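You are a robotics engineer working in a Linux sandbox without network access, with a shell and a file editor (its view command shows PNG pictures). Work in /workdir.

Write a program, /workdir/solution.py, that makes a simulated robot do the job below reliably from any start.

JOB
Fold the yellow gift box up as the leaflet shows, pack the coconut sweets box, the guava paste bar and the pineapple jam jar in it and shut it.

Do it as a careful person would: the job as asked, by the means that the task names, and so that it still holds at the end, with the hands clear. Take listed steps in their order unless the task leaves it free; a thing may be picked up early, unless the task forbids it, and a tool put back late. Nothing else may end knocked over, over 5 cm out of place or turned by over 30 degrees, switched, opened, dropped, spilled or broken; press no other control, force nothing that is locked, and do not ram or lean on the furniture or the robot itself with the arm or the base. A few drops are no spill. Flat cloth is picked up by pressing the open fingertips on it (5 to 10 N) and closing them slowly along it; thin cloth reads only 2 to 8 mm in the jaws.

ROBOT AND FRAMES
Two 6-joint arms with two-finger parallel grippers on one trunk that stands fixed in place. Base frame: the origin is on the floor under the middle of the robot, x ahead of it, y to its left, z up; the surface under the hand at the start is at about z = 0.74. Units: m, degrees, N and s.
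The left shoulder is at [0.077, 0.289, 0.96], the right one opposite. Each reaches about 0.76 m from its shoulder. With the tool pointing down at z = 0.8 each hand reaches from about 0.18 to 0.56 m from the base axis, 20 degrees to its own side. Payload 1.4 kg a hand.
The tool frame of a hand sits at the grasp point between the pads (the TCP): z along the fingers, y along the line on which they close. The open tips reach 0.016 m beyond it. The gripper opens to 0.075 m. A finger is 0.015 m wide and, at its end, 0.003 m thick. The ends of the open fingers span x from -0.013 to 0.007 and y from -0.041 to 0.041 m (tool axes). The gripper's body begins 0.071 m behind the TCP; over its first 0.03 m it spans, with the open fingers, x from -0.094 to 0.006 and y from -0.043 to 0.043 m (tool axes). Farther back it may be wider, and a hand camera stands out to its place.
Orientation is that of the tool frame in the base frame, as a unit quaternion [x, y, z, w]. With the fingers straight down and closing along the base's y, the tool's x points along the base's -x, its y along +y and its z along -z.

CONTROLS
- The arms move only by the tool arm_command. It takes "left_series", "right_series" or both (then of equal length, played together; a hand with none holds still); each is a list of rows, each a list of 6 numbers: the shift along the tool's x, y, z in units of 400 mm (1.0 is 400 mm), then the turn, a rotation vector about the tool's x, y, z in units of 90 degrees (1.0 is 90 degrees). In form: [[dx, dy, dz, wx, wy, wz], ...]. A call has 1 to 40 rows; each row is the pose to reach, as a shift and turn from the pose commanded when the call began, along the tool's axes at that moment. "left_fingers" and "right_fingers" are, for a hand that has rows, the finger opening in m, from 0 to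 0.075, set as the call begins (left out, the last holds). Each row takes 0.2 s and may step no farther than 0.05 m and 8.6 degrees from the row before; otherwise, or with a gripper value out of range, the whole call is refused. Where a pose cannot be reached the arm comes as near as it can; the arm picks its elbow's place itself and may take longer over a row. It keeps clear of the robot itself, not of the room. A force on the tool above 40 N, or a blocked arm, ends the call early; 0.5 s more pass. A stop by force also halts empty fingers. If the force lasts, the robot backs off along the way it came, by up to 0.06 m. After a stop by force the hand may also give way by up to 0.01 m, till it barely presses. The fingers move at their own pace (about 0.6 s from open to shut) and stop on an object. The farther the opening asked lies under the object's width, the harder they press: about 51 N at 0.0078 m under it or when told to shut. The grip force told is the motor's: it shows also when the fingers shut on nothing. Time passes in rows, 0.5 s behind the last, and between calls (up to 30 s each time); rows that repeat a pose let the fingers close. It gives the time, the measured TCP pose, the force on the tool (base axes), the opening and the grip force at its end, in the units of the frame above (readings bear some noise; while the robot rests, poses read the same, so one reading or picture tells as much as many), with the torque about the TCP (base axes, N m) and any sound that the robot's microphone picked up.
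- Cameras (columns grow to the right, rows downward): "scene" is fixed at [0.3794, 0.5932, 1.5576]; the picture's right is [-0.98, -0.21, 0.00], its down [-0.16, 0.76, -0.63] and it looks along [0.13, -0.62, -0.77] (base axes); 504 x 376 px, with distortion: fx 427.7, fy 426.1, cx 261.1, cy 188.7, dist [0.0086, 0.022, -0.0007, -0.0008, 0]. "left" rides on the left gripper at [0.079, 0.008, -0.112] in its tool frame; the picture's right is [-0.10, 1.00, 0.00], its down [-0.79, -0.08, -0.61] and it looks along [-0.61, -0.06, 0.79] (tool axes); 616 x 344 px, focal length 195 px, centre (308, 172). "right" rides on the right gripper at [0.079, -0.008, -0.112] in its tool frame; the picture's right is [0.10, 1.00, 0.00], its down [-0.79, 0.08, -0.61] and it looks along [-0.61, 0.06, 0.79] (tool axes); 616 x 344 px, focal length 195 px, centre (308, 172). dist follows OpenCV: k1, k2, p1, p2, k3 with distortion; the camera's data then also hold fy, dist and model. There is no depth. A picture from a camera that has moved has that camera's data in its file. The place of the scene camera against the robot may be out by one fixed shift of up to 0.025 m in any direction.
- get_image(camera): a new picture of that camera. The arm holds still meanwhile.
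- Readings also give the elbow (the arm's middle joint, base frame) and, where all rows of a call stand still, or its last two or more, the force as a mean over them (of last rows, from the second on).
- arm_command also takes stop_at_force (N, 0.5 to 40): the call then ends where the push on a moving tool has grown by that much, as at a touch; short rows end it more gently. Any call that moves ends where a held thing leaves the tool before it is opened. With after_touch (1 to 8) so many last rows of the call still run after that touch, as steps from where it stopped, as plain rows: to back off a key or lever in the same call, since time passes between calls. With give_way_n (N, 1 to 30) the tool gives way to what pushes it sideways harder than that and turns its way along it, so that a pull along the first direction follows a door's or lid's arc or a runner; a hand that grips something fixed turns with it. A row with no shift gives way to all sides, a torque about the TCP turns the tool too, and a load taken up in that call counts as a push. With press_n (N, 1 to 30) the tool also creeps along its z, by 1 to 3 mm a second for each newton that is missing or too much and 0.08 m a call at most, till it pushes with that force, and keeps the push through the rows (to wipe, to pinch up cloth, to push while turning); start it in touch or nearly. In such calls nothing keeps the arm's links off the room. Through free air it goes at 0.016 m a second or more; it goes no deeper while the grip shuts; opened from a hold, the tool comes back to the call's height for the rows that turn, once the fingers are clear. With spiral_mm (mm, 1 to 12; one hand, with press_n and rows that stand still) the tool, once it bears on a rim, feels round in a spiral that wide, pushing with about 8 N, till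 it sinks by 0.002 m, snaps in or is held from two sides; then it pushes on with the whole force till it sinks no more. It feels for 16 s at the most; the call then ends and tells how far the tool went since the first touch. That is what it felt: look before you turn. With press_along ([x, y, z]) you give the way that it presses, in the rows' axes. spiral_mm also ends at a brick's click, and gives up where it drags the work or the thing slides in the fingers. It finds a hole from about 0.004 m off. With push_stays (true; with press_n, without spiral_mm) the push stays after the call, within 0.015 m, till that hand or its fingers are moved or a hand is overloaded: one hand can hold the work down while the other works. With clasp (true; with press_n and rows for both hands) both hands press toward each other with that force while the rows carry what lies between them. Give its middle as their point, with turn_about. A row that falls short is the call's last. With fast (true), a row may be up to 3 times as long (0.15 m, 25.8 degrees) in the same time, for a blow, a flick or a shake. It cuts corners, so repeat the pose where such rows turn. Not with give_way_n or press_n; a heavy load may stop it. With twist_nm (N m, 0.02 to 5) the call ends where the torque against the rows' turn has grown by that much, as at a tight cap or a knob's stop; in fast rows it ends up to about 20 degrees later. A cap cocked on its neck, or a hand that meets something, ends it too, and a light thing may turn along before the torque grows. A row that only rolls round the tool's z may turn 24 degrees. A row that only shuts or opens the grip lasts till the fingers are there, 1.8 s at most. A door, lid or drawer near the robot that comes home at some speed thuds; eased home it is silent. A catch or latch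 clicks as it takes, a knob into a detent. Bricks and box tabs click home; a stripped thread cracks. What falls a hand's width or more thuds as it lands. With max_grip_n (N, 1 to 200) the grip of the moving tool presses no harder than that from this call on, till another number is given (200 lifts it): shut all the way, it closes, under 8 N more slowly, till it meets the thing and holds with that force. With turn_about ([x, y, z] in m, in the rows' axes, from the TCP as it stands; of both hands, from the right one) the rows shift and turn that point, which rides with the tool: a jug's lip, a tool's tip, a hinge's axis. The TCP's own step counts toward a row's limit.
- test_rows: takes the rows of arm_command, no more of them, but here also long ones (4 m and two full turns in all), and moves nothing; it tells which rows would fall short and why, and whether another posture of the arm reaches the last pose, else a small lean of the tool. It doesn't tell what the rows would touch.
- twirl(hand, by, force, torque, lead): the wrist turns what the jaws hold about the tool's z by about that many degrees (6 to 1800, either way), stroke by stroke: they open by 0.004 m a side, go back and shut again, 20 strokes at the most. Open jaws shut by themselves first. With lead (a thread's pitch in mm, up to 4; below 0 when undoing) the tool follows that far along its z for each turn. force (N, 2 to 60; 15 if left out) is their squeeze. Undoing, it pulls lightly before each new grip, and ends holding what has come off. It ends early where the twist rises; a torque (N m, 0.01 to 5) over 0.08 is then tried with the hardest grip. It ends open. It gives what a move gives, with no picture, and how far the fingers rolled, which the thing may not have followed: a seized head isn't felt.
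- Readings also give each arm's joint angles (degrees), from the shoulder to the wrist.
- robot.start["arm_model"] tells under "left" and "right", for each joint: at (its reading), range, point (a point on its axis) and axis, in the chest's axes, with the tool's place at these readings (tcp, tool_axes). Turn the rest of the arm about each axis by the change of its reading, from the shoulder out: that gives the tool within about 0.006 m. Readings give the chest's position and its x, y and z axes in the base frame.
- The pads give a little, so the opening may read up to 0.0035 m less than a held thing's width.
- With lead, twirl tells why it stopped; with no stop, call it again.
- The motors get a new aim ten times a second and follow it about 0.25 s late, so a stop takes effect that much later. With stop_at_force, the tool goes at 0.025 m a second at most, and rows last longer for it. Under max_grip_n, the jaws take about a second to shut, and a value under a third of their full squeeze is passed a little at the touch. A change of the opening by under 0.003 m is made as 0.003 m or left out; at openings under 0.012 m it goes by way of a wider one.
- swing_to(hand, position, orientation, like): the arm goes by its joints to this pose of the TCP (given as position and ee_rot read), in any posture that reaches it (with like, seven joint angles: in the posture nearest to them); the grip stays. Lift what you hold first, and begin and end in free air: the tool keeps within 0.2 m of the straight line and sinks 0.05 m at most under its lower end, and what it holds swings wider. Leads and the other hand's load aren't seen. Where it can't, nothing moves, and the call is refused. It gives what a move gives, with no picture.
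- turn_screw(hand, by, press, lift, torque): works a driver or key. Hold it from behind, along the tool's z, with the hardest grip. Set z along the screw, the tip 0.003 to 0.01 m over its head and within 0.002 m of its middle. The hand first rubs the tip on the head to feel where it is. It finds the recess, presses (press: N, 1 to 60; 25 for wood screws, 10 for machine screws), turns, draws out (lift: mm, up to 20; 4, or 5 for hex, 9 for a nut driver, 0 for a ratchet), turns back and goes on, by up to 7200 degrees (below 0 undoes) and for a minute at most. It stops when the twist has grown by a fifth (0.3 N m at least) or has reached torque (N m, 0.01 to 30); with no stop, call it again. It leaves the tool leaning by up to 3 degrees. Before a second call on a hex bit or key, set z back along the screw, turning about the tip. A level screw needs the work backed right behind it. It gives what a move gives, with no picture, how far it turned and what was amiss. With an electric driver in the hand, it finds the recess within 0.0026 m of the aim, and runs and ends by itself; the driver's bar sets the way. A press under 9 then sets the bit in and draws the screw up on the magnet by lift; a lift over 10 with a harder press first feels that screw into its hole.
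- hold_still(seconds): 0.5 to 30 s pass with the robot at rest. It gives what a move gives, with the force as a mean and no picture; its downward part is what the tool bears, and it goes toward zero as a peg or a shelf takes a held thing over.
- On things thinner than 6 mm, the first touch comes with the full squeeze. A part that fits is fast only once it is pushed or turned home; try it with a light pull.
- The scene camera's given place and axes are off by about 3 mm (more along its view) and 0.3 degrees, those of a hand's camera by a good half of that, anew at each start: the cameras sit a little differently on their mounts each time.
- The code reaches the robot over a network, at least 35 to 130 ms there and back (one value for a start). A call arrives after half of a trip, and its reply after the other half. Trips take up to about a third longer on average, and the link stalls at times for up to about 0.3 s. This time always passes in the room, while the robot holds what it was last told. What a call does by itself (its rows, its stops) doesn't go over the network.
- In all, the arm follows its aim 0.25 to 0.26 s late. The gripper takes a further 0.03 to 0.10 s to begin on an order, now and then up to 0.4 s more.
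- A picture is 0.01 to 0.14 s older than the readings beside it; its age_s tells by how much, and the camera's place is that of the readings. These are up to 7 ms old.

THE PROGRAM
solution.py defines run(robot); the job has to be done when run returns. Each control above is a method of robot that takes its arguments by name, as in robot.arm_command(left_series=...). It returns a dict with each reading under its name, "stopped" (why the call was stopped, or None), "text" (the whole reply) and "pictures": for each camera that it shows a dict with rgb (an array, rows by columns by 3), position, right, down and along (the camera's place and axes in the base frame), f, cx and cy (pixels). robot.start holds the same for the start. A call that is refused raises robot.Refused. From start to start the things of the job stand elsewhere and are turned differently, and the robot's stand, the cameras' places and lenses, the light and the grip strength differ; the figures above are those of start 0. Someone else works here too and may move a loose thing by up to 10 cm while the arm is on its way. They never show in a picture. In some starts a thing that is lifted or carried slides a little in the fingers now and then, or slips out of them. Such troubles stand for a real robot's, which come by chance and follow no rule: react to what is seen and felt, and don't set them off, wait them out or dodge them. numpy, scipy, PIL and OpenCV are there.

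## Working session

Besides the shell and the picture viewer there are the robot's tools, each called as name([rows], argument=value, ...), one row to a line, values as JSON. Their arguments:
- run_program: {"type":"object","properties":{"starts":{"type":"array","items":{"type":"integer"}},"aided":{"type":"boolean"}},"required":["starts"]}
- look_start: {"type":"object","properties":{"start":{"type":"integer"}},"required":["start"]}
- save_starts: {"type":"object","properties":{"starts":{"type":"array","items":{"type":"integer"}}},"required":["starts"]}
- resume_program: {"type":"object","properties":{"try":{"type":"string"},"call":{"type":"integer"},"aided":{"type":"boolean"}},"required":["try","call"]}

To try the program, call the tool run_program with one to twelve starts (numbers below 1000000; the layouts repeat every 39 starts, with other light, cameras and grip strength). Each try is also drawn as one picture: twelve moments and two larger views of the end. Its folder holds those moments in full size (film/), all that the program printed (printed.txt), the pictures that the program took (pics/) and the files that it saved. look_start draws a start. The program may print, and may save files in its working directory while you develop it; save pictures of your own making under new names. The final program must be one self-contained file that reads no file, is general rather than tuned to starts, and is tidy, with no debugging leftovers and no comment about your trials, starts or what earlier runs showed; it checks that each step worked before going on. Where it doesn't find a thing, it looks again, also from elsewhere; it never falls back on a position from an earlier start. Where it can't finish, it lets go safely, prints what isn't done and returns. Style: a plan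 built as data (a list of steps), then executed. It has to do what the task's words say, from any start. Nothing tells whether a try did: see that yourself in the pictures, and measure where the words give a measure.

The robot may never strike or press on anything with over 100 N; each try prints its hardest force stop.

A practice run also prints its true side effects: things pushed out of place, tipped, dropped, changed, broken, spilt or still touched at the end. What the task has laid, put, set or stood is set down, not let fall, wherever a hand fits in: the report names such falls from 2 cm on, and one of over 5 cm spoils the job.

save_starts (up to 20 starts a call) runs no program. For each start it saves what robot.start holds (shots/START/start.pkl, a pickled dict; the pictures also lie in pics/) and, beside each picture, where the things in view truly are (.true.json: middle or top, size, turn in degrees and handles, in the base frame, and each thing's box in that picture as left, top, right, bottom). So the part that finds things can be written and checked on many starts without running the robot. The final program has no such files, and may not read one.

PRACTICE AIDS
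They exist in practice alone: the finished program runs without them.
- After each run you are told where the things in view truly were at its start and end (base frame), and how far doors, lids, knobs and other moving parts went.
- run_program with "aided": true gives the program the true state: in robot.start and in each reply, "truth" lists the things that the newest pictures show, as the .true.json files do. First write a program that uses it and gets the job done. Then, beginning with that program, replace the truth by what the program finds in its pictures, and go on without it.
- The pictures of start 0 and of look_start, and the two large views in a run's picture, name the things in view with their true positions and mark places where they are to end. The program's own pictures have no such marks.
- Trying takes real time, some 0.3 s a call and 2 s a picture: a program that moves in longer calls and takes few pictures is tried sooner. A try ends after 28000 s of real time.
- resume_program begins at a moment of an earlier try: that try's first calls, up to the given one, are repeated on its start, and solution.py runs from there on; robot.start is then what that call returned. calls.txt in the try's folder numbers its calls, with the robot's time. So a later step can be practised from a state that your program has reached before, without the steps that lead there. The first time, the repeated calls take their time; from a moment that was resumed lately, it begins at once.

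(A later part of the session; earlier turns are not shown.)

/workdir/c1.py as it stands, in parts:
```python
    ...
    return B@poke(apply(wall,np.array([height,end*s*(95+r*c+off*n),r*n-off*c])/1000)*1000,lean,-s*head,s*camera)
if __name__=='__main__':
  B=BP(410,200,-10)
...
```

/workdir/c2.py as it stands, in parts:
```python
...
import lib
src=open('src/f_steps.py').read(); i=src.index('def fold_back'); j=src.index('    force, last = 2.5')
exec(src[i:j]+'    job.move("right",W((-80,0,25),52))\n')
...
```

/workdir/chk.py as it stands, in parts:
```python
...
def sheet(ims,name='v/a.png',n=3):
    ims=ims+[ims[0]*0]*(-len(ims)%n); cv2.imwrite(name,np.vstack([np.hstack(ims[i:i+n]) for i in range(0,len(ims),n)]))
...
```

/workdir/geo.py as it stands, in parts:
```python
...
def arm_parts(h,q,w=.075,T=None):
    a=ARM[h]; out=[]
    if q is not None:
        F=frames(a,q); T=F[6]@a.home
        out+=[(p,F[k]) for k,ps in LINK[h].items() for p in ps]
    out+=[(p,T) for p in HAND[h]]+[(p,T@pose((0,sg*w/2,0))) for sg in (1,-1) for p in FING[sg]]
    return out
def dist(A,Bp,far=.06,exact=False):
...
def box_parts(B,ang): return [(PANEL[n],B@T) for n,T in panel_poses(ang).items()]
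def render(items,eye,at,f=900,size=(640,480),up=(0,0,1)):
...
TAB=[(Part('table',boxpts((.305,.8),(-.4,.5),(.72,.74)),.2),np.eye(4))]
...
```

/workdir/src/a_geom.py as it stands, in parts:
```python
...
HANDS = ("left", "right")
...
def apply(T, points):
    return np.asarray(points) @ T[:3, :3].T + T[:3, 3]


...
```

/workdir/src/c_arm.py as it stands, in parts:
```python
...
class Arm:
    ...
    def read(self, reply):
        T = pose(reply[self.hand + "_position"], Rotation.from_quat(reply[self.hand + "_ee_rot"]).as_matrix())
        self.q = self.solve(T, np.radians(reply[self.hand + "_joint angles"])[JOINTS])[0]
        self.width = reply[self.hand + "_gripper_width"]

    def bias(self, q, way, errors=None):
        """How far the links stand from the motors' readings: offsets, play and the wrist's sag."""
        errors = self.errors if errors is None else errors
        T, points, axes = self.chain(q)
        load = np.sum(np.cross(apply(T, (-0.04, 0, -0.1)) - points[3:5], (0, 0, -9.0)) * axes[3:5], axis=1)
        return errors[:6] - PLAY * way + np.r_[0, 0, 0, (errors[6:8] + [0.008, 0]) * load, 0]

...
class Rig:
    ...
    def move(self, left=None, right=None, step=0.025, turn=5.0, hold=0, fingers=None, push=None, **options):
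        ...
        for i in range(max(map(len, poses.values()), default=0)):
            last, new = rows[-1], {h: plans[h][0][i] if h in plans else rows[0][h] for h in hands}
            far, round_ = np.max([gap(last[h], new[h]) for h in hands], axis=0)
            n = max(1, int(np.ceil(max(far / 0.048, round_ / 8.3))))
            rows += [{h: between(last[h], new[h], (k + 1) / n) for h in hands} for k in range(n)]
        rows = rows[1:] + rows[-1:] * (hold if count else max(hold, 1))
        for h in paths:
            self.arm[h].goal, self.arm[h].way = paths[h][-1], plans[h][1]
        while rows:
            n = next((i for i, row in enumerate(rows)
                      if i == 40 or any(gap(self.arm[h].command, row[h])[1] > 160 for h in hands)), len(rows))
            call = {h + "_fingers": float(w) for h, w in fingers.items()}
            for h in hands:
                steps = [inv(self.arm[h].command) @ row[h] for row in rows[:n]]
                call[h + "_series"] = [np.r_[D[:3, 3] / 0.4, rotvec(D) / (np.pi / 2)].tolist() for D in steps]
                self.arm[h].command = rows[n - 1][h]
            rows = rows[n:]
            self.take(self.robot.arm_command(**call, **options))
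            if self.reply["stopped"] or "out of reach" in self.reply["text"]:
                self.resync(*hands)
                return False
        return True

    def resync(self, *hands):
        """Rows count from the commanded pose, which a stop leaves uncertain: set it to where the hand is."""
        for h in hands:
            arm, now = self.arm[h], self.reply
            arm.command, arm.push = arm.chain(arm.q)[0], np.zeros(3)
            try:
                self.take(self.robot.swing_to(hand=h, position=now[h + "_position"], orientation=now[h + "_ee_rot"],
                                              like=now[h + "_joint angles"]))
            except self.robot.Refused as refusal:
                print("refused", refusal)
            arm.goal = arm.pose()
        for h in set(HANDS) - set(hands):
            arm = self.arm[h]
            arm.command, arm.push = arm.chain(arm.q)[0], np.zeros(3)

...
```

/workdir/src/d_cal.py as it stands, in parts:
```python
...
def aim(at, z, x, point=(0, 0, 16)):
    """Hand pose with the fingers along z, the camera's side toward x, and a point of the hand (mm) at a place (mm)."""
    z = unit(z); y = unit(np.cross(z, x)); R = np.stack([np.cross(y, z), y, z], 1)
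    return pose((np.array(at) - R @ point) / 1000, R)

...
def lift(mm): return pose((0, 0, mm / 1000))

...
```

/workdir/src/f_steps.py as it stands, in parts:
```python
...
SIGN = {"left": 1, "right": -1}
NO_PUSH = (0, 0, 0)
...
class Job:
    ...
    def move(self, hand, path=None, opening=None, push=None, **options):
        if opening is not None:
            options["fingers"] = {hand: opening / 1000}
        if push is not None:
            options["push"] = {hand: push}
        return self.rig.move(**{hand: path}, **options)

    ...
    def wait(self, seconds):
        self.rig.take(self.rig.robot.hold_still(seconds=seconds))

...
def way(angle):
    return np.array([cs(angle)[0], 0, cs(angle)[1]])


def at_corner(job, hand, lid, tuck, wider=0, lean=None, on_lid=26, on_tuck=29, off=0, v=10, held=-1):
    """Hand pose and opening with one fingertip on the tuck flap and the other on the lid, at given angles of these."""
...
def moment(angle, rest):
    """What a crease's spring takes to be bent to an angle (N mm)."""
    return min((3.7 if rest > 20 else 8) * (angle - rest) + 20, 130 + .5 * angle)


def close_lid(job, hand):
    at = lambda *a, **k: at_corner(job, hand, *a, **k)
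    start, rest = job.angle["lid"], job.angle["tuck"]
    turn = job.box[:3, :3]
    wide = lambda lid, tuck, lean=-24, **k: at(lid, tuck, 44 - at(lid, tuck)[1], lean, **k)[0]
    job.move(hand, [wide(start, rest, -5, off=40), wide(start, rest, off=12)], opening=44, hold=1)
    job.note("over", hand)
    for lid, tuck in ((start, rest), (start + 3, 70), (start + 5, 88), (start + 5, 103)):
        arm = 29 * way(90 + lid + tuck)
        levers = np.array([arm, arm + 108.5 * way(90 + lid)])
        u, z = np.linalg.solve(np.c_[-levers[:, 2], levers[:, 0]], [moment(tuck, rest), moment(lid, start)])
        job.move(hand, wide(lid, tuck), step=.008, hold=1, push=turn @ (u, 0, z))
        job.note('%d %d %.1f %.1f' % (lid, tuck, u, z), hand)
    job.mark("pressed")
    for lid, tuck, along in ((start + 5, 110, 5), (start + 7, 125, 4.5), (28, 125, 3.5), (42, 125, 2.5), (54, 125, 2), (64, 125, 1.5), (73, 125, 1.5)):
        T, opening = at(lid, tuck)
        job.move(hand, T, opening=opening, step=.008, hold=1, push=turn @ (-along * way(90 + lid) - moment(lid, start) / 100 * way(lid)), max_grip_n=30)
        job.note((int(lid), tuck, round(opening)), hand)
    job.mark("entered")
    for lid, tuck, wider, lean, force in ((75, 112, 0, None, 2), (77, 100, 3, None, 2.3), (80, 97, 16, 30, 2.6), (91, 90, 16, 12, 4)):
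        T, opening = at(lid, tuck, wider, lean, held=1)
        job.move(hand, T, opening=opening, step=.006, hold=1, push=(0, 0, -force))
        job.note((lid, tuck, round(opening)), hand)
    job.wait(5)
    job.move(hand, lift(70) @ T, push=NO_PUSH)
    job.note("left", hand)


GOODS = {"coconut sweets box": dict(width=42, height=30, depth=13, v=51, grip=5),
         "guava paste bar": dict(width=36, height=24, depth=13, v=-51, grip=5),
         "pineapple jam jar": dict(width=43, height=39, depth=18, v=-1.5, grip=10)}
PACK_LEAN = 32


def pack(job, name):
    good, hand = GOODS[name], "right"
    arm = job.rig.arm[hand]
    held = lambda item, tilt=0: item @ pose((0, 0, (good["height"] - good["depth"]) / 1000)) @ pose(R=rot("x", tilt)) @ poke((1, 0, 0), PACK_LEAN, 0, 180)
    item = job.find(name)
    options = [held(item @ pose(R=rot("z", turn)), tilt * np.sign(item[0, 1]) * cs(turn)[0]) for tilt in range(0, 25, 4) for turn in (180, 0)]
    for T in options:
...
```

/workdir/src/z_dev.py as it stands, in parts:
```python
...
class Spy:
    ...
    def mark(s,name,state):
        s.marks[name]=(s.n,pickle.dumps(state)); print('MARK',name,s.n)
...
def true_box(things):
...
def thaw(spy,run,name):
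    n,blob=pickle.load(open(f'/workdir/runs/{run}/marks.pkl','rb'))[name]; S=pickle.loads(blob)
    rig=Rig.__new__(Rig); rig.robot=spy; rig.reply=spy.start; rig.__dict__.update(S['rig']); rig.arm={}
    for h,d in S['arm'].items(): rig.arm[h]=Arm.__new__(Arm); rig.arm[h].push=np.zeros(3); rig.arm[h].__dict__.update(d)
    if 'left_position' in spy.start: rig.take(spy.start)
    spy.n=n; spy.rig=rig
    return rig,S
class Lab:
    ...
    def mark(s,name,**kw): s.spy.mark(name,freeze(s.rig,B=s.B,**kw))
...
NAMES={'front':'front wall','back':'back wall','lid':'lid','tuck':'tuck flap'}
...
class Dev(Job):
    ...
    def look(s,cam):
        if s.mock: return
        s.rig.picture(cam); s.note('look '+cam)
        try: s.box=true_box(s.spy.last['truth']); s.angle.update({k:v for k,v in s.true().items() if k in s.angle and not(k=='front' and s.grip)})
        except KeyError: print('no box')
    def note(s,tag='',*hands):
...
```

resume_program(try="056_start7", call=281, aided=true)

```text
start 7: the program ran to its end; ended at 690 s after 38 calls; force stops 0; side effects: none; picture: runs/065_start7/film.png
truly, at the start (base frame, m): yellow gift box middle [0.481, 0.098, 0.741], turned -84.0 degrees; coconut sweets box middle [0.59, -0.188, 0.765], turned -86.0 degrees; yellow gift box inside top [0.485, 0.099, 0.743], turned -84.0 degrees; guava paste bar middle [0.505, -0.188, 0.762], turned -86.0 degrees; pineapple jam jar middle [0.423, -0.189, 0.769], turned -89.0 degrees; yellow gift box front wall middle [0.399, 0.09, 0.741], turned to 0.0 degrees (shut 90.0, open 0.0); yellow gift box left front ear middle [0.389, 0.209, 0.741], turned to -0.0 degrees (shut 90.0, open 0.0); yellow gift box right front ear middle [0.412, -0.029, 0.741],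 turned to -0.0 degrees (shut 90.0, open 0.0); yellow gift box left outer wall middle [0.469, 0.222, 0.741], turned to -0.0 degrees (shut 90.0, open 0.0); yellow gift box left wall top middle [0.466, 0.25, 0.741], turned to 0.0 degrees (shut 90.0, open 0.0); sweets board middle [0.505, -0.188, 0.745], turned -89.0 degrees; yellow gift box left inner wall middle [0.463, 0.278, 0.741], turned to 0.0 degrees (shut 90.0, open 0.0); yellow gift box right inner wall middle [0.498, -0.082, 0.741], turned to 0.0 degrees (shut 90.0, open 0.0); yellow gift box right outer wall middle [0.493, -0.025, 0.741], turned to -0.0 degrees (shut 90.0, open 0.0); yellow gift box right wall top middle [0.496, -0.054, 0.741], turned to 0.0 degrees (shut 90.0, open 0.0); yellow gift box back wall middle [0.563, 0.106, 0.741], turned to -0.0 degrees (shut 90.0, open 0.0)
truly, at the end (base frame, m): yellow gift box middle [0.432, 0.137, 0.741], turned -51.0 degrees; coconut sweets box middle [0.398, 0.169, 0.758], turned -145.0 degrees; guava paste bar middle [0.459, 0.087, 0.755], turned -141.0 degrees; pineapple jam jar middle [0.429, 0.128, 0.762], turned -140.0 degrees; yellow gift box tuck flap middle [0.389, 0.101, 0.857], turned to 30.3 degrees (shut 90.0, open 0.0); yellow gift box lid middle [0.44, 0.143, 0.824], turned to 53.6 degrees (shut 90.0, open 0.0); yellow gift box front wall middle [0.389, 0.101, 0.767], turned to 90.2 degrees (shut 90.0, open 0.0); yellow gift box left lid wing middle [0.375, 0.204, 0.81], turned to 87.5 degrees (shut 90.0, open 0.0); yellow gift box right lid wing middle [0.486, 0.068, 0.81], turned to 88.5 degrees (shut 90.0, open 0.0); yellow gift box left wall top middle [0.372, 0.211, 0.793], turned to 83.6 degrees (shut 90.0, open 0.0); yellow gift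 box right wall top middle [0.493, 0.063, 0.793], turned to 80.7 degrees (shut 90.0, open 0.0); yellow gift box left inner wall middle [0.374, 0.208, 0.768], turned to 95.6 degrees (shut 90.0, open 0.0); yellow gift box left outer wall middle [0.37, 0.213, 0.767], turned to 89.5 degrees (shut 90.0, open 0.0); yellow gift box back wall middle [0.475, 0.172, 0.767], turned to 91.4 degrees (shut 90.0, open 0.0); yellow gift box right outer wall middle [0.495, 0.061, 0.767], turned to 89.5 degrees (shut 90.0, open 0.0); sweets board middle [0.505, -0.188, 0.745], turned -89.0 degrees
truly, parts that move: yellow gift box front wall turns from 90 (shut) to 0 (open) degrees: 0 at the start, 0 to 90.2 on the way, 90.2 at the end; yellow gift box left front ear turns from 90 (shut) to 0 (open) degrees: -0 at the start, -0 to 89.5 on the way, 89.5 at the end; yellow gift box right front ear turns from 90 (shut) to 0 (open) degrees: -0 at the start, -0 to -0 on the way, -0 at the end; yellow gift box left outer wall turns from 90 (shut) to 0 (open) degrees: -0 at the start, -0 to 89.8 on the way, 89.5 at the end; yellow gift box left wall top turns from 90 (shut) to 0 (open) degrees: 0 at the start, 0 to 83.8 on the way, 83.6 at the end; yellow gift box left inner wall turns from 90 (shut) to 0 (open) degrees: 0 at the start, 0 to 96.8 on the way, 95.6 at the end; yellow gift box right inner wall turns from 90 (shut) to 0 (open) degrees: 0 at the start, 0 to 98.5 on the way, 98.4 at the end; yellow gift box right outer wall turns from 90 (shut) to 0 (open) degrees: -0 at the start, -0 to 89.5 on the way, 89.5 at the end
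44 box+0,+0,+0 front=90 back=90 lid=15 tuck=83 outerL=90 topL=84 innerL=96 wingL=86 topR=81 innerR=98 wingR=88
303 11 103 2.3 -5.8 l(25,13,138)e(-4,3,-2)w44 box+0,+0,+0 front=90 back=91 lid=16 tuck=102 outerL=90 topL=84 innerL=96 wingL=86 topR=81 innerR=98 wingR=88
MARK pressed 303
304 (11, 110, 34) l(19,13,140)e(-8,3,-1)w35 box+0,+0,+0 front=90 back=91 lid=17 tuck=103 outerL=90 topL=84 innerL=96 wingL=86 topR=81 innerR=98 wingR=88
  ! 305 stopped in row 3 (left hand): the held thing left the tool; the commanded pose is now the  []
306 (13, 125, 28) l(13,12,140)e(0,0,0)w27 box+0,+0,+0 front=90 back=92 lid=19 tuck=111 outerL=90 topL=84 innerL=96 wingL=86 topR=81 innerR=98 wingR=88
307 (28, 125, 28) l(-8,12,126)e(-14,2,0)w27 box+0,+0,+0 front=90 back=92 lid=34 tuck=108 outerL=90 topL=84 innerL=96 wingL=86 topR=81 innerR=98 wingR=88
308 (42, 125, 28) l(-20,12,108)e(-11,2,-3)w27 box+1,+3,-1 front=90 back=92 lid=48 tuck=108 outerL=90 topL=84 innerL=96 wingL=87 topR=81 innerR=98 wingR=88
309 (54, 125, 28) l(-29,13,92)e(-8,3,-4)w27 box+5,+6,-1 front=90 back=92 lid=60 tuck=102 outerL=90 topL=84 innerL=96 wingL=88 topR=81 innerR=98 wingR=88
310 (64, 125, 28) l(-33,13,83)e(-6,3,1)w27 box+7,+8,-2 front=90 back=91 lid=65 tuck=96 outerL=90 topL=84 innerL=96 wingL=88 topR=81 innerR=98 wingR=88
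311 (73, 125, 28) l(-29,11,82)e(1,1,14)w27 box+14,+10,-4 front=90 back=91 lid=65 tuck=96 outerL=90 topL=84 innerL=96 wingL=88 topR=81 innerR=98 wingR=88
MARK entered 311
312 (75, 112, 33) l(-36,12,61)e(-2,2,-3)w34 box+16,+12,-5 front=90 back=92 lid=78 tuck=75 outerL=90 topL=84 innerL=96 wingL=88 topR=81 innerR=98 wingR=88
313 (77, 100, 41) l(-38,11,58)e(0,1,-2)w41 box+16,+12,-5 front=90 back=92 lid=78 tuck=68 outerL=90 topL=84 innerL=96 wingL=88 topR=81 innerR=98 wingR=88
314 (80, 97, 55) l(-43,12,57)e(4,2,2)w56 box+17,+12,-5 front=90 back=92 lid=77 tuck=52 outerL=90 topL=84 innerL=96 wingL=88 topR=81 innerR=98 wingR=88
315 (91, 90, 57) l(-52,12,50)e(1,2,2)w56 box+17,+12,-5 front=90 back=92 lid=87 tuck=12 outerL=90 topL=84 innerL=96 wingL=89 topR=81 innerR=98 wingR=89
317 left l(-53,12,119)e(0,2,1)w58 box+17,+12,-5 front=90 back=91 lid=54 tuck=30 outerL=90 topL=84 innerL=96 wingL=88 topR=81 innerR=98 wingR=88
318 look left box+17,+12,-5 front=90 back=91 lid=54 tuck=30 outerL=90 topL=84 innerL=96 wingL=88 outerR=90 topR=81 innerR=98 wingR=88
319 later box+0,+0,+0 front=90 back=91 lid=54 tuck=30 outerL=90 topL=84 innerL=96 wingL=88 outerR=90 topR=81 innerR=98 wingR=88
MARK shut 319
```

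```bash
cd /workdir; ./pr "" 12 | sed 's/wing[LR]=[0-9]*//g' | tail -7; python3 - <<'P'
s=open('src/f_steps.py').read()
s=s.replace('''    job.mark("pressed")
''','''    job.mark("pressed")


def shut(job, hand, start=6):
    at = lambda *a, **k: at_corner(job, hand, *a, **k)
    turn = job.box[:3, :3]
''')
s=s.replace("((start + 5, 110, 5), (start + 7, 125, 4.5), (28, 125, 3.5), (42, 125, 2.5), (54, 125, 2), (64, 125, 1.5), (73, 125, 1.5))",
"((14, 112, 7), (14, 126, 8), (14, 140, 8), (30, 140, 4.5), (45, 140, 3), (60, 140, 2), (72, 140, 1.5))")
s=s.replace("- moment(lid, start) / 100 * way(lid))","- (lid > 14) * moment(lid, start) / 130 * way(lid))")
s=s.replace("((75, 112, 0, None, 2), (77, 100, 3, None, 2.3),","((73, 124, 0, None, 1.5), (75, 110, 0, None, 1.7), (77, 100, 3, None, 2),")
open('src/f_steps.py','w').write(s)
s=open('src/c_arm.py').read()
old=s[s.index("        while rows:\n"):s.index("    def resync")]
s=s.replace('''            if self.reply["stopped"] or "out of reach" in self.reply["text"]:
                self.resync(*hands)
                return False''','''            if self.reply["stopped"] or "out of reach" in self.reply["text"]:
                slipped = "left the tool" in (self.reply["stopped"] or "")
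                pushes = {h: self.arm[h].push for h in hands}
                self.resync(*hands)
                if slipped:
                    ends = {h: p[-1] for h, p in paths.items()}
                    return self.move(**ends, step=step, turn=turn, hold=hold, fingers=fingers, push=pushes, **options)
                return False''')
open('src/c_arm.py','w').write(s)
P
cat > e34.py <<'E'
def run(robot):
    with Dev(robot,'065_start7','pressed') as J:
        shut(J,'left'); J.look('left'); J.wait(20); J.note('later'); J.mark('shut')
E
./t e34.py
```

```text
298 look left box+0,+0,-1 back=90 lid=6 tuck=49  
MARK free 298
299 over l(53,11,176)e(0,1,-2)w44 box+0,+0,+0 back=90 lid=6 tuck=49  
300 6 49 0.1 -0.9 l(41,12,168)e(-2,2,-2)w44 box+0,+0,+0 back=90 lid=8 tuck=50  
301 9 70 1.1 -3.6 l(31,12,158)e(-1,2,0)w44 box+0,+0,+0 back=90 lid=12 tuck=65  
302 11 88 2.0 -5.4 l(27,13,148)e(-1,3,0)w44 box+0,+0,+0 back=90 lid=15 tuck=83  
303 11 103 2.3 -5.8 l(25,13,138)e(-4,3,-2)w44 box+0,+0,+0 back=91 lid=16 tuck=102  
resume 065_start7 303
dry ok
```

resume_program(try="065_start7", call=303, aided=true)

```text
start 7: the program ran to its end; ended at 690 s after 16 calls; force stops 0; side effects: none; picture: runs/066_start7/film.png
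truly, at the start (base frame, m): yellow gift box middle [0.481, 0.098, 0.741], turned -84.0 degrees; coconut sweets box middle [0.59, -0.188, 0.765], turned -86.0 degrees; yellow gift box inside top [0.485, 0.099, 0.743], turned -84.0 degrees; guava paste bar middle [0.505, -0.188, 0.762], turned -86.0 degrees; pineapple jam jar middle [0.423, -0.189, 0.769], turned -89.0 degrees; yellow gift box front wall middle [0.399, 0.09, 0.741], turned to 0.0 degrees (shut 90.0, open 0.0); yellow gift box left front ear middle [0.389, 0.209, 0.741], turned to -0.0 degrees (shut 90.0, open 0.0); yellow gift box right front ear middle [0.412, -0.029, 0.741], turned to -0.0 degrees (shut 90.0, open 0.0); yellow gift box left outer wall middle [0.469, 0.222, 0.741], turned to -0.0 degrees (shut 90.0, open 0.0); yellow gift box left wall top middle [0.466, 0.25, 0.741], turned to 0.0 degrees (shut 90.0, open 0.0); sweets board middle [0.505, -0.188, 0.745], turned -89.0 degrees; yellow gift box left inner wall middle [0.463, 0.278, 0.741], turned to 0.0 degrees (shut 90.0, open 0.0); yellow gift box right inner wall middle [0.498, -0.082, 0.741], turned to 0.0 degrees (shut 90.0, open 0.0); yellow gift box right outer wall middle [0.493, -0.025, 0.741], turned to -0.0 degrees (shut 90.0, open 0.0); yellow gift box right wall top middle [0.496, -0.054, 0.741], turned to 0.0 degrees (shut 90.0, open 0.0); yellow gift box back wall middle [0.563, 0.106, 0.741], turned to -0.0 degrees (shut 90.0, open 0.0)
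truly, at the end (base frame, m): yellow gift box middle [0.411, 0.122, 0.741], turned -45.0 degrees; coconut sweets box middle [0.376, 0.152, 0.758], turned -139.0 degrees; guava paste bar middle [0.444, 0.078, 0.755], turned -135.0 degrees; pineapple jam jar middle [0.411, 0.115, 0.762], turned -135.0 degrees; yellow gift box tuck flap middle [0.382, 0.092, 0.851], turned to 86.8 degrees (shut 90.0, open 0.0); yellow gift box lid middle [0.422, 0.132, 0.83], turned to 46.0 degrees (shut 90.0, open 0.0); yellow gift box left lid wing middle [0.35, 0.185, 0.817], turned to 86.8 degrees (shut 90.0, open 0.0); yellow gift box front wall middle [0.371, 0.082, 0.767], turned to 89.3 degrees (shut 90.0, open 0.0); yellow gift box right lid wing middle [0.474, 0.061, 0.817], turned to 88.4 degrees (shut 90.0, open 0.0); yellow gift box left wall top middle [0.344, 0.189, 0.793], turned to 83.8 degrees (shut 90.0, open 0.0); yellow gift box left inner wall middle [0.347, 0.186, 0.768], turned to 95.3 degrees (shut 90.0, open 0.0); yellow gift box right wall top middle [0.479, 0.054, 0.793], turned to 80.9 degrees (shut 90.0, open 0.0); yellow gift box left outer wall middle [0.342, 0.191, 0.767], turned to 89.5 degrees (shut 90.0, open 0.0); yellow gift box back wall middle [0.451, 0.161, 0.767], turned to 91.4 degrees (shut 90.0, open 0.0); yellow gift box right outer wall middle [0.481, 0.052, 0.767], turned to 89.5 degrees (shut 90.0, open 0.0); sweets board middle [0.505, -0.188, 0.745], turned -89.0 degrees
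truly, parts that move: yellow gift box front wall turns from 90 (shut) to 0 (open) degrees: 0 at the start, 0 to 89.6 on the way, 89.3 at the end; yellow gift box left front ear turns from 90 (shut) to 0 (open) degrees: -0 at the start, -0 to 89.5 on the way, 89.5 at the end; yellow gift box right front ear turns from 90 (shut) to 0 (open) degrees: -0 at the start, -0 to -0 on the way, -0 at the end; yellow gift box left outer wall turns from 90 (shut) to 0 (open) degrees: -0 at the start, -0 to 89.8 on the way, 89.5 at the end; yellow gift box left wall top turns from 90 (shut) to 0 (open) degrees: 0 at the start, 0 to 83.8 on the way, 83.8 at the end; yellow gift box left inner wall turns from 90 (shut) to 0 (open) degrees: 0 at the start, 0 to 96.8 on the way, 95.3 at the end; yellow gift box right inner wall turns from 90 (shut) to 0 (open) degrees: 0 at the start, 0 to 98.5 on the way, 98.2 at the end; yellow gift box right outer wall turns from 90 (shut) to 0 (open) degrees: -0 at the start, -0 to 89.5 on the way, 89.5 at the end
304 (14, 112, 33) l(18,13,136)e(-5,3,-3)w33 box+0,+0,+0 front=90 back=91 lid=18 tuck=113 fearL=90 outerL=90 topL=84 innerL=96 wingL=86 topR=81 innerR=98 wingR=88
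305 (14, 126, 28) l(21,13,132)e(-4,3,-3)w26 box+0,+0,+0 front=90 back=91 lid=17 tuck=130 fearL=90 outerL=90 topL=84 innerL=96 wingL=86 topR=81 innerR=98 wingR=88
306 (14, 140, 22) l(26,13,130)e(-2,3,-3)w21 box+0,+0,+0 front=90 back=91 lid=13 tuck=144 fearL=90 outerL=90 topL=84 innerL=96 wingL=86 topR=81 innerR=98 wingR=88
307 (30, 140, 22) l(11,11,120)e(4,1,-2)w22 box+0,+0,+0 front=90 back=92 lid=24 tuck=148 fearL=90 outerL=90 topL=84 innerL=96 wingL=86 topR=81 innerR=98 wingR=88
308 (45, 140, 22) l(-4,11,108)e(5,1,2)w22 box+0,+0,+0 front=90 back=92 lid=37 tuck=148 fearL=90 outerL=90 topL=84 innerL=96 wingL=86 topR=81 innerR=98 wingR=88
309 (60, 140, 22) l(-18,11,91)e(3,1,3)w22 box+0,+0,+0 front=90 back=92 lid=52 tuck=148 fearL=90 outerL=90 topL=84 innerL=96 wingL=87 topR=81 innerR=98 wingR=88
310 (72, 140, 22) l(-25,12,73)e(1,2,2)w22 box+0,+0,+0 front=90 back=92 lid=67 tuck=147 fearL=90 outerL=90 topL=84 innerL=96 wingL=88 topR=81 innerR=98 wingR=88
MARK entered 310
311 (73, 124, 28) l(-28,11,73)e(2,1,5)w27 box+0,+0,+0 front=90 back=92 lid=66 tuck=137 fearL=90 outerL=90 topL=84 innerL=96 wingL=88 topR=81 innerR=98 wingR=88
312 (75, 110, 34) l(-33,11,67)e(1,1,3)w34 box+0,+0,+0 front=90 back=92 lid=69 tuck=122 fearL=90 outerL=90 topL=84 innerL=96 wingL=88 topR=81 innerR=98 wingR=88
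313 (77, 100, 41) l(-36,11,64)e(2,1,4)w41 box+0,+0,+0 front=90 back=92 lid=71 tuck=112 fearL=90 outerL=90 topL=84 innerL=96 wingL=88 topR=81 innerR=98 wingR=88
314 (80, 97, 55) l(-33,10,71)e(14,0,16)w56 box+0,+0,+0 front=89 back=91 lid=59 tuck=95 fearL=90 outerL=90 topL=84 innerL=96 wingL=88 topR=81 innerR=98 wingR=88
315 (91, 90, 57) l(-41,8,60)e(12,-2,12)w57 box-1,-1,+1 front=89 back=92 lid=76 tuck=100 fearL=90 outerL=90 topL=84 innerL=95 wingL=88 topR=81 innerR=98 wingR=88
317 left l(-52,3,120)e(1,-7,3)w57 box-3,-2,+1 front=89 back=91 lid=46 tuck=87 fearL=90 outerL=90 topL=84 innerL=95 wingL=87 topR=81 wingR=88
318 look left box-3,-2,+1 front=89 back=91 lid=46 tuck=87 outerL=90 topL=84 innerL=95 wingL=87 outerR=90 topR=81 innerR=98 wingR=88
319 later box+0,+0,+0 front=89 back=91 lid=46 tuck=87 outerL=90 topL=84 innerL=95 wingL=87 outerR=90 topR=81 innerR=98 wingR=88
MARK shut 319
```

```bash
cd /workdir; cat > b8.py <<'E'
from chk import *
def state(run,n):
    Lg=log(run); e=[e for e in Lg if e['n']<=n and 'left_position' in e['r']][-1]; r=e['r']; P={}
    for h in HANDS:
        a=ARM[h]; a.errors=e['arm'][h]['errors']; a.read(r); P[h]=arm_parts(h,a.q+a.bias(a.q,e['arm'][h]['way']),r[h+'_gripper_width'])
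    T={t['name'].replace('yellow gift box ',''):t for t in r['truth']}
    ang={k:T[v]['now'] for k,v in NAMES.items() if v in T}
    return P,true_box(r['truth']),ang
if __name__=='__main__':
    ims=[]; eye=np.array(eval(sys.argv[3]),float); only=sys.argv[4].split(',') if len(sys.argv)>4 else None
    for n in eval(sys.argv[2]):
        P,B,ang=state(sys.argv[1],n); at=B[:3,3]+[0,0,.06]
        print(n,[(h[0],round(d[0]*1000),d[1:]) for h in HANDS for d in [dist([p for p in P[h] if p[0].name!='finger'],box_parts(B,ang))]])
        bp=[p for p in box_parts(B,ang) if not only or p[0].name in only]
        ims.append(render([(TAB,(200,200,200)),(bp,(40,190,240))]+[(P[h],(150,110,110) if h=='left' else (110,150,110)) for h in P],at+apply(B,eye)-B[:3,3],at,f=1450*norm(eye),size=(400,300)))
    sheet(ims,n=3 if len(ims)!=4 else 2)
E
python3 b8.py 066_start7 "(313,314,315)" "(-0.03,1.2,.01)" base,front,back,lid,tuck
```

```text
313 [('l', 46, ('body', 'lid')), ('r', 60, ('', ''))]
314 [('l', 38, ('body', 'tuck')), ('r', 60, ('', ''))]
315 [('l', 43, ('body', 'lid')), ('r', 60, ('', ''))]
```

View /workdir/v/a.png

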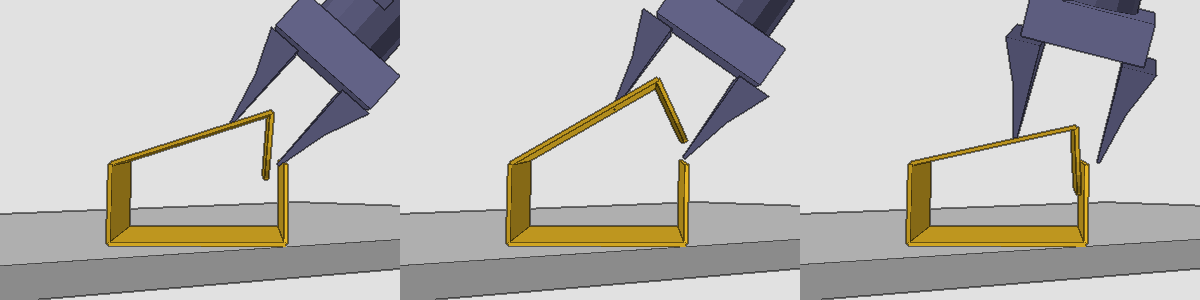

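```bash
cd /workdir; python3 - <<'P'
s=open('src/f_steps.py').read()
a=s.index('    job.mark("entered")'); b=s.index('GOODS = {')
s=s[:a]+'''    job.mark("entered")


def across(job, hand, near, far, v=10):
    """Hand pose and opening with the fingertips at two places (mm toward the lid's hinge, and up)."""
    span = np.subtract(far, near)
    lean = np.degrees(np.arctan2(span[1], span[0]))
    return job.box @ aim((far[0], SIGN[hand] * v, far[1]), way(lean - 90), (0, SIGN[hand], 0), (0, SIGN[hand] * norm(span) / 2, 16)), norm(span)


def finish(job, hand):
    on_lid = lambda lid: ((57.5, 0, 53.4) + 82.5 * way(90 + lid) + 1.4 * way(lid))[::2]
    for near, lid, force in (((-40, 58), 75, 2), ((-50, 60), 75, 2.2), ((-62, 63), 76, 2.4), ((-75, 66), 77, 2.6), ((-79, 62), 84, 3.5), ((-80, 56), 91, 5), ((-80, 56), 91, 9)):
        T, opening = across(job, hand, near, on_lid(lid))
        job.move(hand, T, opening=opening, step=.006, hold=1, push=(0, 0, -force))
        job.note((lid, force), hand)
    job.wait(5)
    job.move(hand, lift(70) @ T, push=NO_PUSH)
    job.note("left", hand)


'''+s[b:]
open('src/f_steps.py','w').write(s)
P
cat > e34.py <<'E'
def run(robot):
    with Dev(robot,'066_start7','entered') as J:
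        finish(J,'left'); J.wait(20); J.note('later'); J.mark('shut')
E
./t e34.py
```

```text
resume 066_start7 310
dry ok
```

resume_program(try="066_start7", call=310, aided=true)

```text
start 7: the program ran to its end; ended at 693 s after 10 calls; force stops 0; side effects: none; picture: runs/067_start7/film.png
truly, at the start (base frame, m): yellow gift box middle [0.481, 0.098, 0.741], turned -84.0 degrees; coconut sweets box middle [0.59, -0.188, 0.765], turned -86.0 degrees; yellow gift box inside top [0.485, 0.099, 0.743], turned -84.0 degrees; guava paste bar middle [0.505, -0.188, 0.762], turned -86.0 degrees; pineapple jam jar middle [0.423, -0.189, 0.769], turned -89.0 degrees; yellow gift box front wall middle [0.399, 0.09, 0.741], turned to 0.0 degrees (shut 90.0, open 0.0); yellow gift box left front ear middle [0.389, 0.209, 0.741], turned to -0.0 degrees (shut 90.0, open 0.0); yellow gift box right front ear middle [0.412, -0.029, 0.741], turned to -0.0 degrees (shut 90.0, open 0.0); yellow gift box left outer wall middle [0.469, 0.222, 0.741], turned to -0.0 degrees (shut 90.0, open 0.0); yellow gift box left wall top middle [0.466, 0.25, 0.741], turned to 0.0 degrees (shut 90.0, open 0.0); sweets board middle [0.505, -0.188, 0.745], turned -89.0 degrees; yellow gift box left inner wall middle [0.463, 0.278, 0.741], turned to 0.0 degrees (shut 90.0, open 0.0); yellow gift box right inner wall middle [0.498, -0.082, 0.741], turned to 0.0 degrees (shut 90.0, open 0.0); yellow gift box right outer wall middle [0.493, -0.025, 0.741], turned to -0.0 degrees (shut 90.0, open 0.0); yellow gift box right wall top middle [0.496, -0.054, 0.741], turned to 0.0 degrees (shut 90.0, open 0.0); yellow gift box back wall middle [0.563, 0.106, 0.741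], turned to -0.0 degrees (shut 90.0, open 0.0)
truly, at the end (base frame, m): yellow gift box lid middle [0.416, 0.125, 0.791], turned to 89.6 degrees (shut 90.0, open 0.0); yellow gift box tuck flap middle [0.377, 0.088, 0.768], turned to 89.9 degrees (shut 90.0, open 0.0); yellow gift box front wall middle [0.375, 0.086, 0.767], turned to 88.9 degrees (shut 90.0, open 0.0); yellow gift box left wall top middle [0.35, 0.194, 0.793], turned to 83.6 degrees (shut 90.0, open 0.0); yellow gift box left lid wing middle [0.355, 0.188, 0.773], turned to 88.7 degrees (shut 90.0, open 0.0); yellow gift box right wall top middle [0.482, 0.056, 0.793], turned to 80.7 degrees (shut 90.0, open 0.0); yellow gift box left inner wall middle [0.353, 0.191, 0.768], turned to 95.5 degrees (shut 90.0, open 0.0); yellow gift box left outer wall middle [0.348, 0.196, 0.767], turned to 89.5 degrees (shut 90.0, open 0.0); yellow gift box back wall middle [0.456, 0.164, 0.767], turned to 91.5 degrees (shut 90.0, open 0.0); yellow gift box right inner wall middle [0.479, 0.059, 0.769], turned to 98.4 degrees (shut 90.0, open 0.0); yellow gift box right outer wall middle [0.484, 0.054, 0.767], turned to 89.5 degrees (shut 90.0, open 0.0); sweets board middle [0.505, -0.188, 0.745], turned -89.0 degrees
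truly, parts that move: yellow gift box front wall turns from 90 (shut) to 0 (open) degrees: 0 at the start, 0 to 89.6 on the way, 88.9 at the end; yellow gift box left front ear turns from 90 (shut) to 0 (open) degrees: -0 at the start, -0 to -0 on the way, -0 at the end; yellow gift box right front ear turns from 90 (shut) to 0 (open) degrees: -0 at the start, -0 to -0 on the way, -0 at the end; yellow gift box left outer wall turns from 90 (shut) to 0 (open) degrees: -0 at the start, -0 to 89.5 on the way, 89.5 at the end; yellow gift box left wall top turns from 90 (shut) to 0 (open) degrees: 0 at the start, 0 to 83.6 on the way, 83.6 at the end; yellow gift box left inner wall turns from 90 (shut) to 0 (open) degrees: 0 at the start, 0 to 95.6 on the way, 95.5 at the end; yellow gift box right inner wall turns from 90 (shut) to 0 (open) degrees: 0 at the start, 0 to 98.4 on the way, 98.4 at the end; yellow gift box right outer wall turns from 90 (shut) to 0 (open) degrees: -0 at the start, -0 to 89.5 on the way, 89.5 at the end
311 (75, 2) l(-30,11,71)e(1,1,4)w26 box+0,+0,+0 front=90 back=92 lid=69 tuck=134 outerL=90 topL=84 innerL=96 wingL=88 outerR=90 topR=81 wingR=88
312 (75, 2.2) l(-35,11,69)e(1,1,1)w33 box+0,+0,+0 front=90 back=92 lid=71 tuck=117 outerL=90 topL=84 innerL=96 wingL=88 outerR=90 topR=81 wingR=88
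313 (76, 2.4) l(-38,11,71)e(4,1,2)w42 box+0,+0,+0 front=90 back=92 lid=71 tuck=102 outerL=90 topL=84 innerL=96 wingL=88 outerR=90 topR=81 wingR=88
314 (77, 2.6) l(-42,11,72)e(7,1,2)w53 box+0,+0,+0 front=90 back=92 lid=70 tuck=102 outerL=90 topL=84 innerL=96 wingL=88 outerR=90 topR=81 wingR=88
315 (84, 3.5) l(-46,11,62)e(6,1,-1)w56 box+0,+0,+0 front=90 back=92 lid=80 tuck=98 outerL=90 topL=84 innerL=96 wingL=88 outerR=90 topR=81 wingR=88
316 (91, 5) l(-47,11,53)e(6,1,-2)w56 box+0,+0,+0 front=89 back=92 lid=89 tuck=90 outerL=90 topL=84 innerL=96 wingL=89 outerR=90 topR=81 wingR=89
317 (91, 9) l(-46,11,53)e(7,1,-2)w56 box+0,+0,+0 front=89 back=92 lid=90 tuck=90 outerL=90 topL=84 innerL=96 wingL=89 outerR=90 topR=81 wingR=89
319 left l(-51,4,126)e(2,-6,1)w56 box+0,+0,+0 front=89 back=92 lid=90 tuck=90 outerL=90 topL=84 innerL=96 wingL=89 outerR=90 topR=81 wingR=89
320 later box+0,+0,+0 front=89 back=92 lid=90 tuck=90 outerL=90 topL=84 innerL=96 wingL=89 outerR=90 topR=81 wingR=89
MARK shut 320
```

View /workdir/runs/067_start7/film.png

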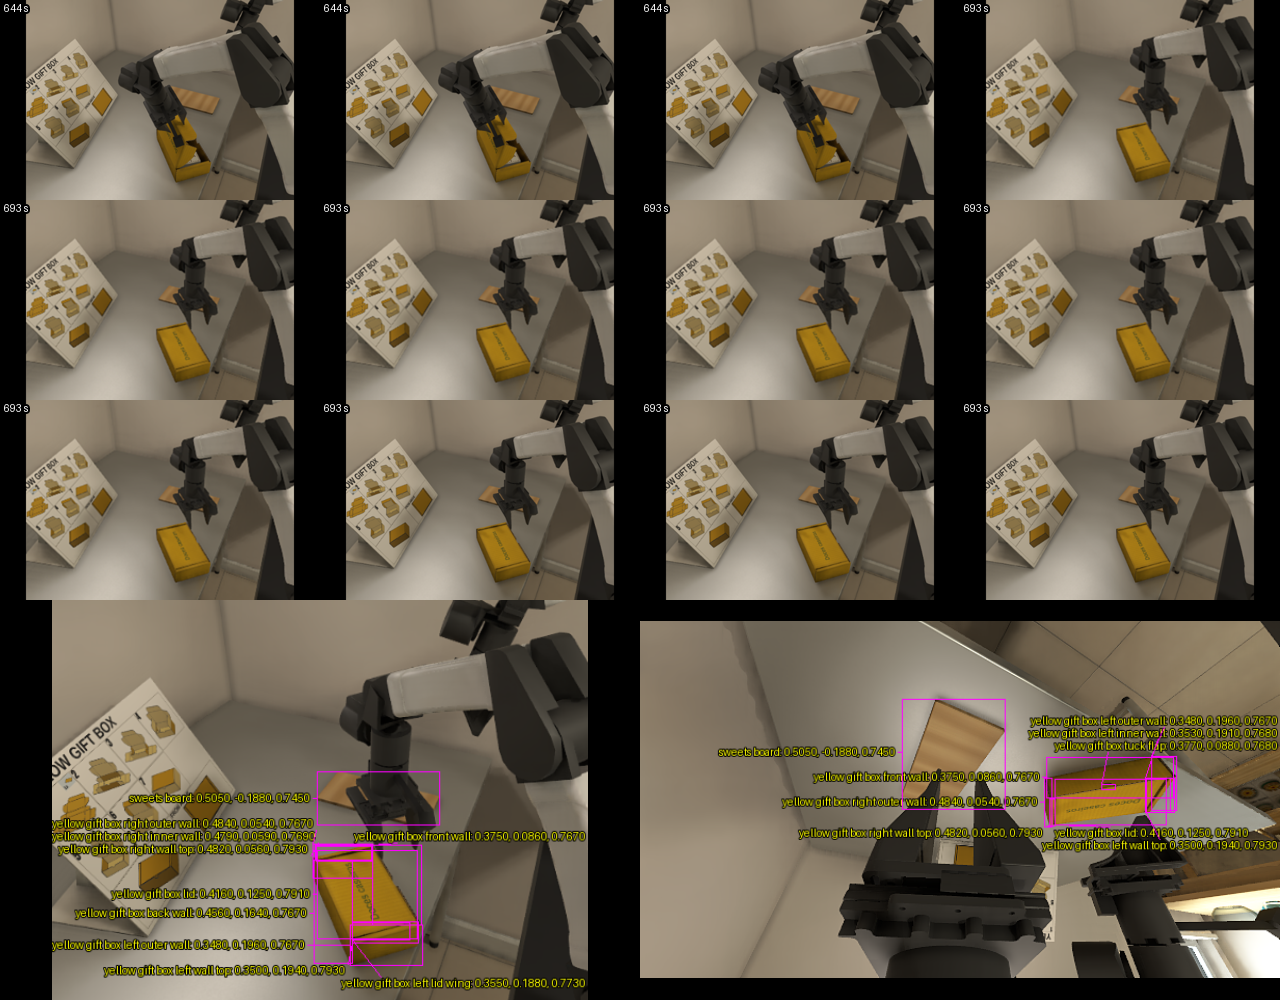

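```bash
cd /workdir
cp -r src src_ctx6; for f in e15 e22 e25 e26 e27 e28 e29; do echo "--- $f"; cat $f.py; done
```

```text
--- e15
def run(robot):
    spy=Spy(robot); rig,S=thaw(spy,'022_start7','edge'); B=S['B']
    try:
        h='left'; A=rig.arm[h]
        def tips():
            w=A.width/2; return (apply(inv(B)@A.pose(),np.array([[0,-w,.016],[0,w,.016]]))*1000).round(1).tolist()
        def rep(t=''): print(tips(),round(A.width*1000,1),rig.reply[h+'_grip_force'],rig.reply[h+'_wrist_force'],end=' '); spy.angles(t)
        H=B@hinge('front')
        P=lambda r,z,t,w: H@jaws(0,r,-30,-15,-1,z,90+t,w)
        rig.move(left=P(-9,60,-14,72),fingers={h:.072}); rig.picture('scene')
        rig.move(left=P(-9,20,-14,72)); rig.settle(h); rep()
        rig.move(left=P(-9,2,-14,72),step=.006); rep()
        rig.move(left=[A.goal]*3,push={h:(0,0,-12)}); rep()
        rig.move(fingers={h:0},hold=8,max_grip_n=8); rep('shut')
        for t in (0,25,45):
            rig.move(left=P(-4,2,t,A.width*1000),turn=3); rep(t)
        rig.move(fingers={h:.06},hold=3); rep('open')
        rig.move(left=P(-4,2,45,60),push={h:(0,0,0)}); rep()
        J=lambda a,r=18,**k: H@jaws(a,r,-30,-15,-1,**k)
        rig.move(left=[P(-4,15,10,60),J(65)]); rep('straddle')
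        rig.move(fingers={h:0},hold=4,max_grip_n=25); rep('pinch')
        spy.mark('pinch',freeze(rig,B=B))
        for top in (95,115,130,145):
            rig.move(left=[J(a) for a in np.linspace(top-40,top,5)],push={h:(0,0,-3)}); rep(top)
            rig.move(left=[J(a) for a in np.linspace(top,top-35,5)]); rep()
            rig.move(fingers={h:.04},hold=3); rep('rest')
            if top<145: rig.move(fingers={h:0},hold=4)
        rig.move(left=J(115,80),push={h:(0,0,0)}); robot.hold_still(seconds=20)
        rig.picture('scene');spy.angles('free')
    finally: spy.save()
--- e22
def run(robot):
    with Dev(robot,'031_start7','turned') as J:
        J.rig.resync(*HANDS); J.grip['left']=(25,0,1); J.angle['front']=46; J.box=place(410,260,-90); J.rest=68
        J.do(fold_back); J.do(turn_back); J.do(let_go,'left')
        J.do(hold_for,'right',place(450,155,5)); J.look('right'); J.do(fold_ear,'bearL'); J.do(fold_ear,'fearL'); J.look('left'); J.do(raise_side,'L'); J.do(roll_side,'L')
--- e25
def tips(J,h,s=1):
    a=J.rig.arm[h]; T=inv(J.box)@a.pose()
    return [ (apply(T,(0,k*a.width/2,.016))*1000)[1:].round().astype(int).tolist() for k in (-s,s)]
def raise2(job, side):
    hand, s = WORKER[side], SIDES[side]
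    holder = OTHER[hand]
    at = lambda point, opening=0: at_side(job, side, point, 45, opening)
    edge = job.box @ pose((0, -s * .2, 0))
    raised = lift(6) @ edge @ pose(R=rot("x", s * 7)) @ inv(edge) @ job.box
    job.rig.move(**{holder: job.at_front(holder, job.rest - 10, box=raised), hand: at((135, 70))}, fingers={hand: 0}, push={holder: NO_PUSH})
    job.move(hand, at((125, 12)), hold=1)
    job.move(hand, at((92, 6)), step=.012, hold=1)
    job.move(holder, job.at_front(holder), step=.01, push=(0, 0, -3), hold=1)
    job.move(hand, [at(108 * np.array(cs(a)) - (15, 18)) for a in (20, 35)] + [at(inner_face(45, 12, off=3.5)),at(inner_face(60, 12, 24,off=3.5))], step=.015)
    job.look(hand)

def nudge(job,side):
    hand,s=WORKER[side],SIDES[side]
    at=lambda u,v=108,z=110: job.box@poke((u,s*v,z),50,-s*80,s*130)
    job.move(hand,[at(40,175),at(105,160),at(105)],opening=0,hold=1); job.note('behind',hand)
    job.move(hand,[at(40)],step=.012,hold=1); job.note('nudged',hand)
    job.move(hand,[at(85),at(90,175)],step=.012); job.note('off',hand)
def run(robot):
    with Dev(robot,'044_start7','fold_ear_fearL') as J:
        h='left'; J.look(h); J.do(nudge,'L'); J.look(h); J.do(raise2,'L')
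        W=lambda a,F: J.box[:3,:3]@(0,-F*cs(a)[0],-F*cs(a)[1])
        for outer,rolled,w,F in ((75,10,12,1.5),(90,15,24,2),(90,40,36,2.5),(90,65,46,3)):
            tip=inner_face(outer,rolled,24,2)
            J.move(h,at_side(J,'L',tip,45,w,front=24),opening=w,step=.012,push=W(outer+rolled-90,F))
        J.note('up'); J.mark('up')
        for rolled,r,low,F in ((90,24,22,4),(110,25,20,5),(125,27,17,6),(140,29,15,6),(155,32,14,7),(168,34,14,8)):
            tip = inner_face(90, rolled, r)
            span = np.array([2.5, low]) - tip
            out = np.degrees(np.arctan2(-span[1], span[0]))
            J.move(h, at_side(J, 'L', tip, min(out,45), norm(span),front=24), opening=norm(span), push=(0,0,-F), step=.008, max_grip_n=25,hold=1)
            J.note((rolled, round(out), tip.round().tolist(), tips(J,h)))
        J.mark('near')
        P=lambda z,o=0: at_side(J,'L',(-3.5,z),o,0,u=-15,front=24)
        J.move(h,P(14),opening=0,step=.003,push=(0,0,-10),hold=6,max_grip_n=7); J.note(('shut',tips(J,h)))
        J.move(h,opening=0,hold=4,max_grip_n=40); J.note('hard',h)
        J.move(h,[P(15)]*2,push=NO_PUSH,hold=1)
        J.move(h,opening=24,hold=3); J.note('open',h)
        J.move(h,P(80),hold=1)
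        J.look(h); J.mark('pressed')
--- e26
def run(robot):
    with Dev(robot,'049_start7','pressed') as J:
        J.rig.resync(*HANDS); take_side(J,'L'); leave_front(J,'right'); J.note('front free'); carry(J,'left',place(435,212,5)); J.move('left',J.at_front('left'),push=(0,0,-3),hold=1); J.look('right'); J.mark('sidehold')
        J.do(fold_ear,'bearR'); J.do(fold_ear,'fearR'); J.look('right'); J.do(raise_side,'R'); J.do(roll_side,'R')
        leave_side(J,'R'); J.look('right'); J.mark('walls')
--- e27
def run(robot):
    with Dev(robot,'051_start7','walls') as J:
        press_side(J,'R'); park(J,'right'); carry(J,'left',place(420,45,22)); leave_side(J,'L'); park(J,'left'); J.look('scene'); J.mark('ready')
        for n in GOODS: pack(J,n); J.look('right')
        J.mark('packed')
--- e28
def run(robot):
    with Dev(robot,'052_start7','packed') as J:
        J.angle.update(front=89,back=89,lid=4)
        J.move('right',tool((360,-20,1010),35,30)); J.look('right')
        hold_lid(J,'right',place(400,30,3)); J.look('right'); J.mark('heldR')
        fold_wing(J,'L'); J.look('left'); park(J,'left'); leave_lid(J,'right'); J.look('right'); park(J,'right'); J.mark('wingL')
        J.move('left',tool((360,100,1010),35,-30))
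        hold_lid(J,'left',place(400,30,0)); J.look('left'); J.mark('heldL')
        fold_wing(J,'R'); J.look('right'); park(J,'right'); J.mark('wingR')
        J.move('left',J.at_front('left'),push=NO_PUSH,hold=1)
        fold_tuck(J); J.look('left'); J.mark('tuck')
--- e29
def run(robot):
    with Dev(robot,'054_start7','wingR') as J:
        leave_lid(J,'left'); J.look('left'); park(J,'left'); J.move('right',tool((360,-20,1010),35,30))
        hold_lid(J,'right',place(430,120,-10)); J.look('right')
        take_side(J,'L',-12,45,34); J.move('left',J.at_front('left'),push=(0,0,-7),hold=1); J.look('right'); J.mark('held')
        fold_tuck(J); J.look('right'); J.mark('tuck')
```

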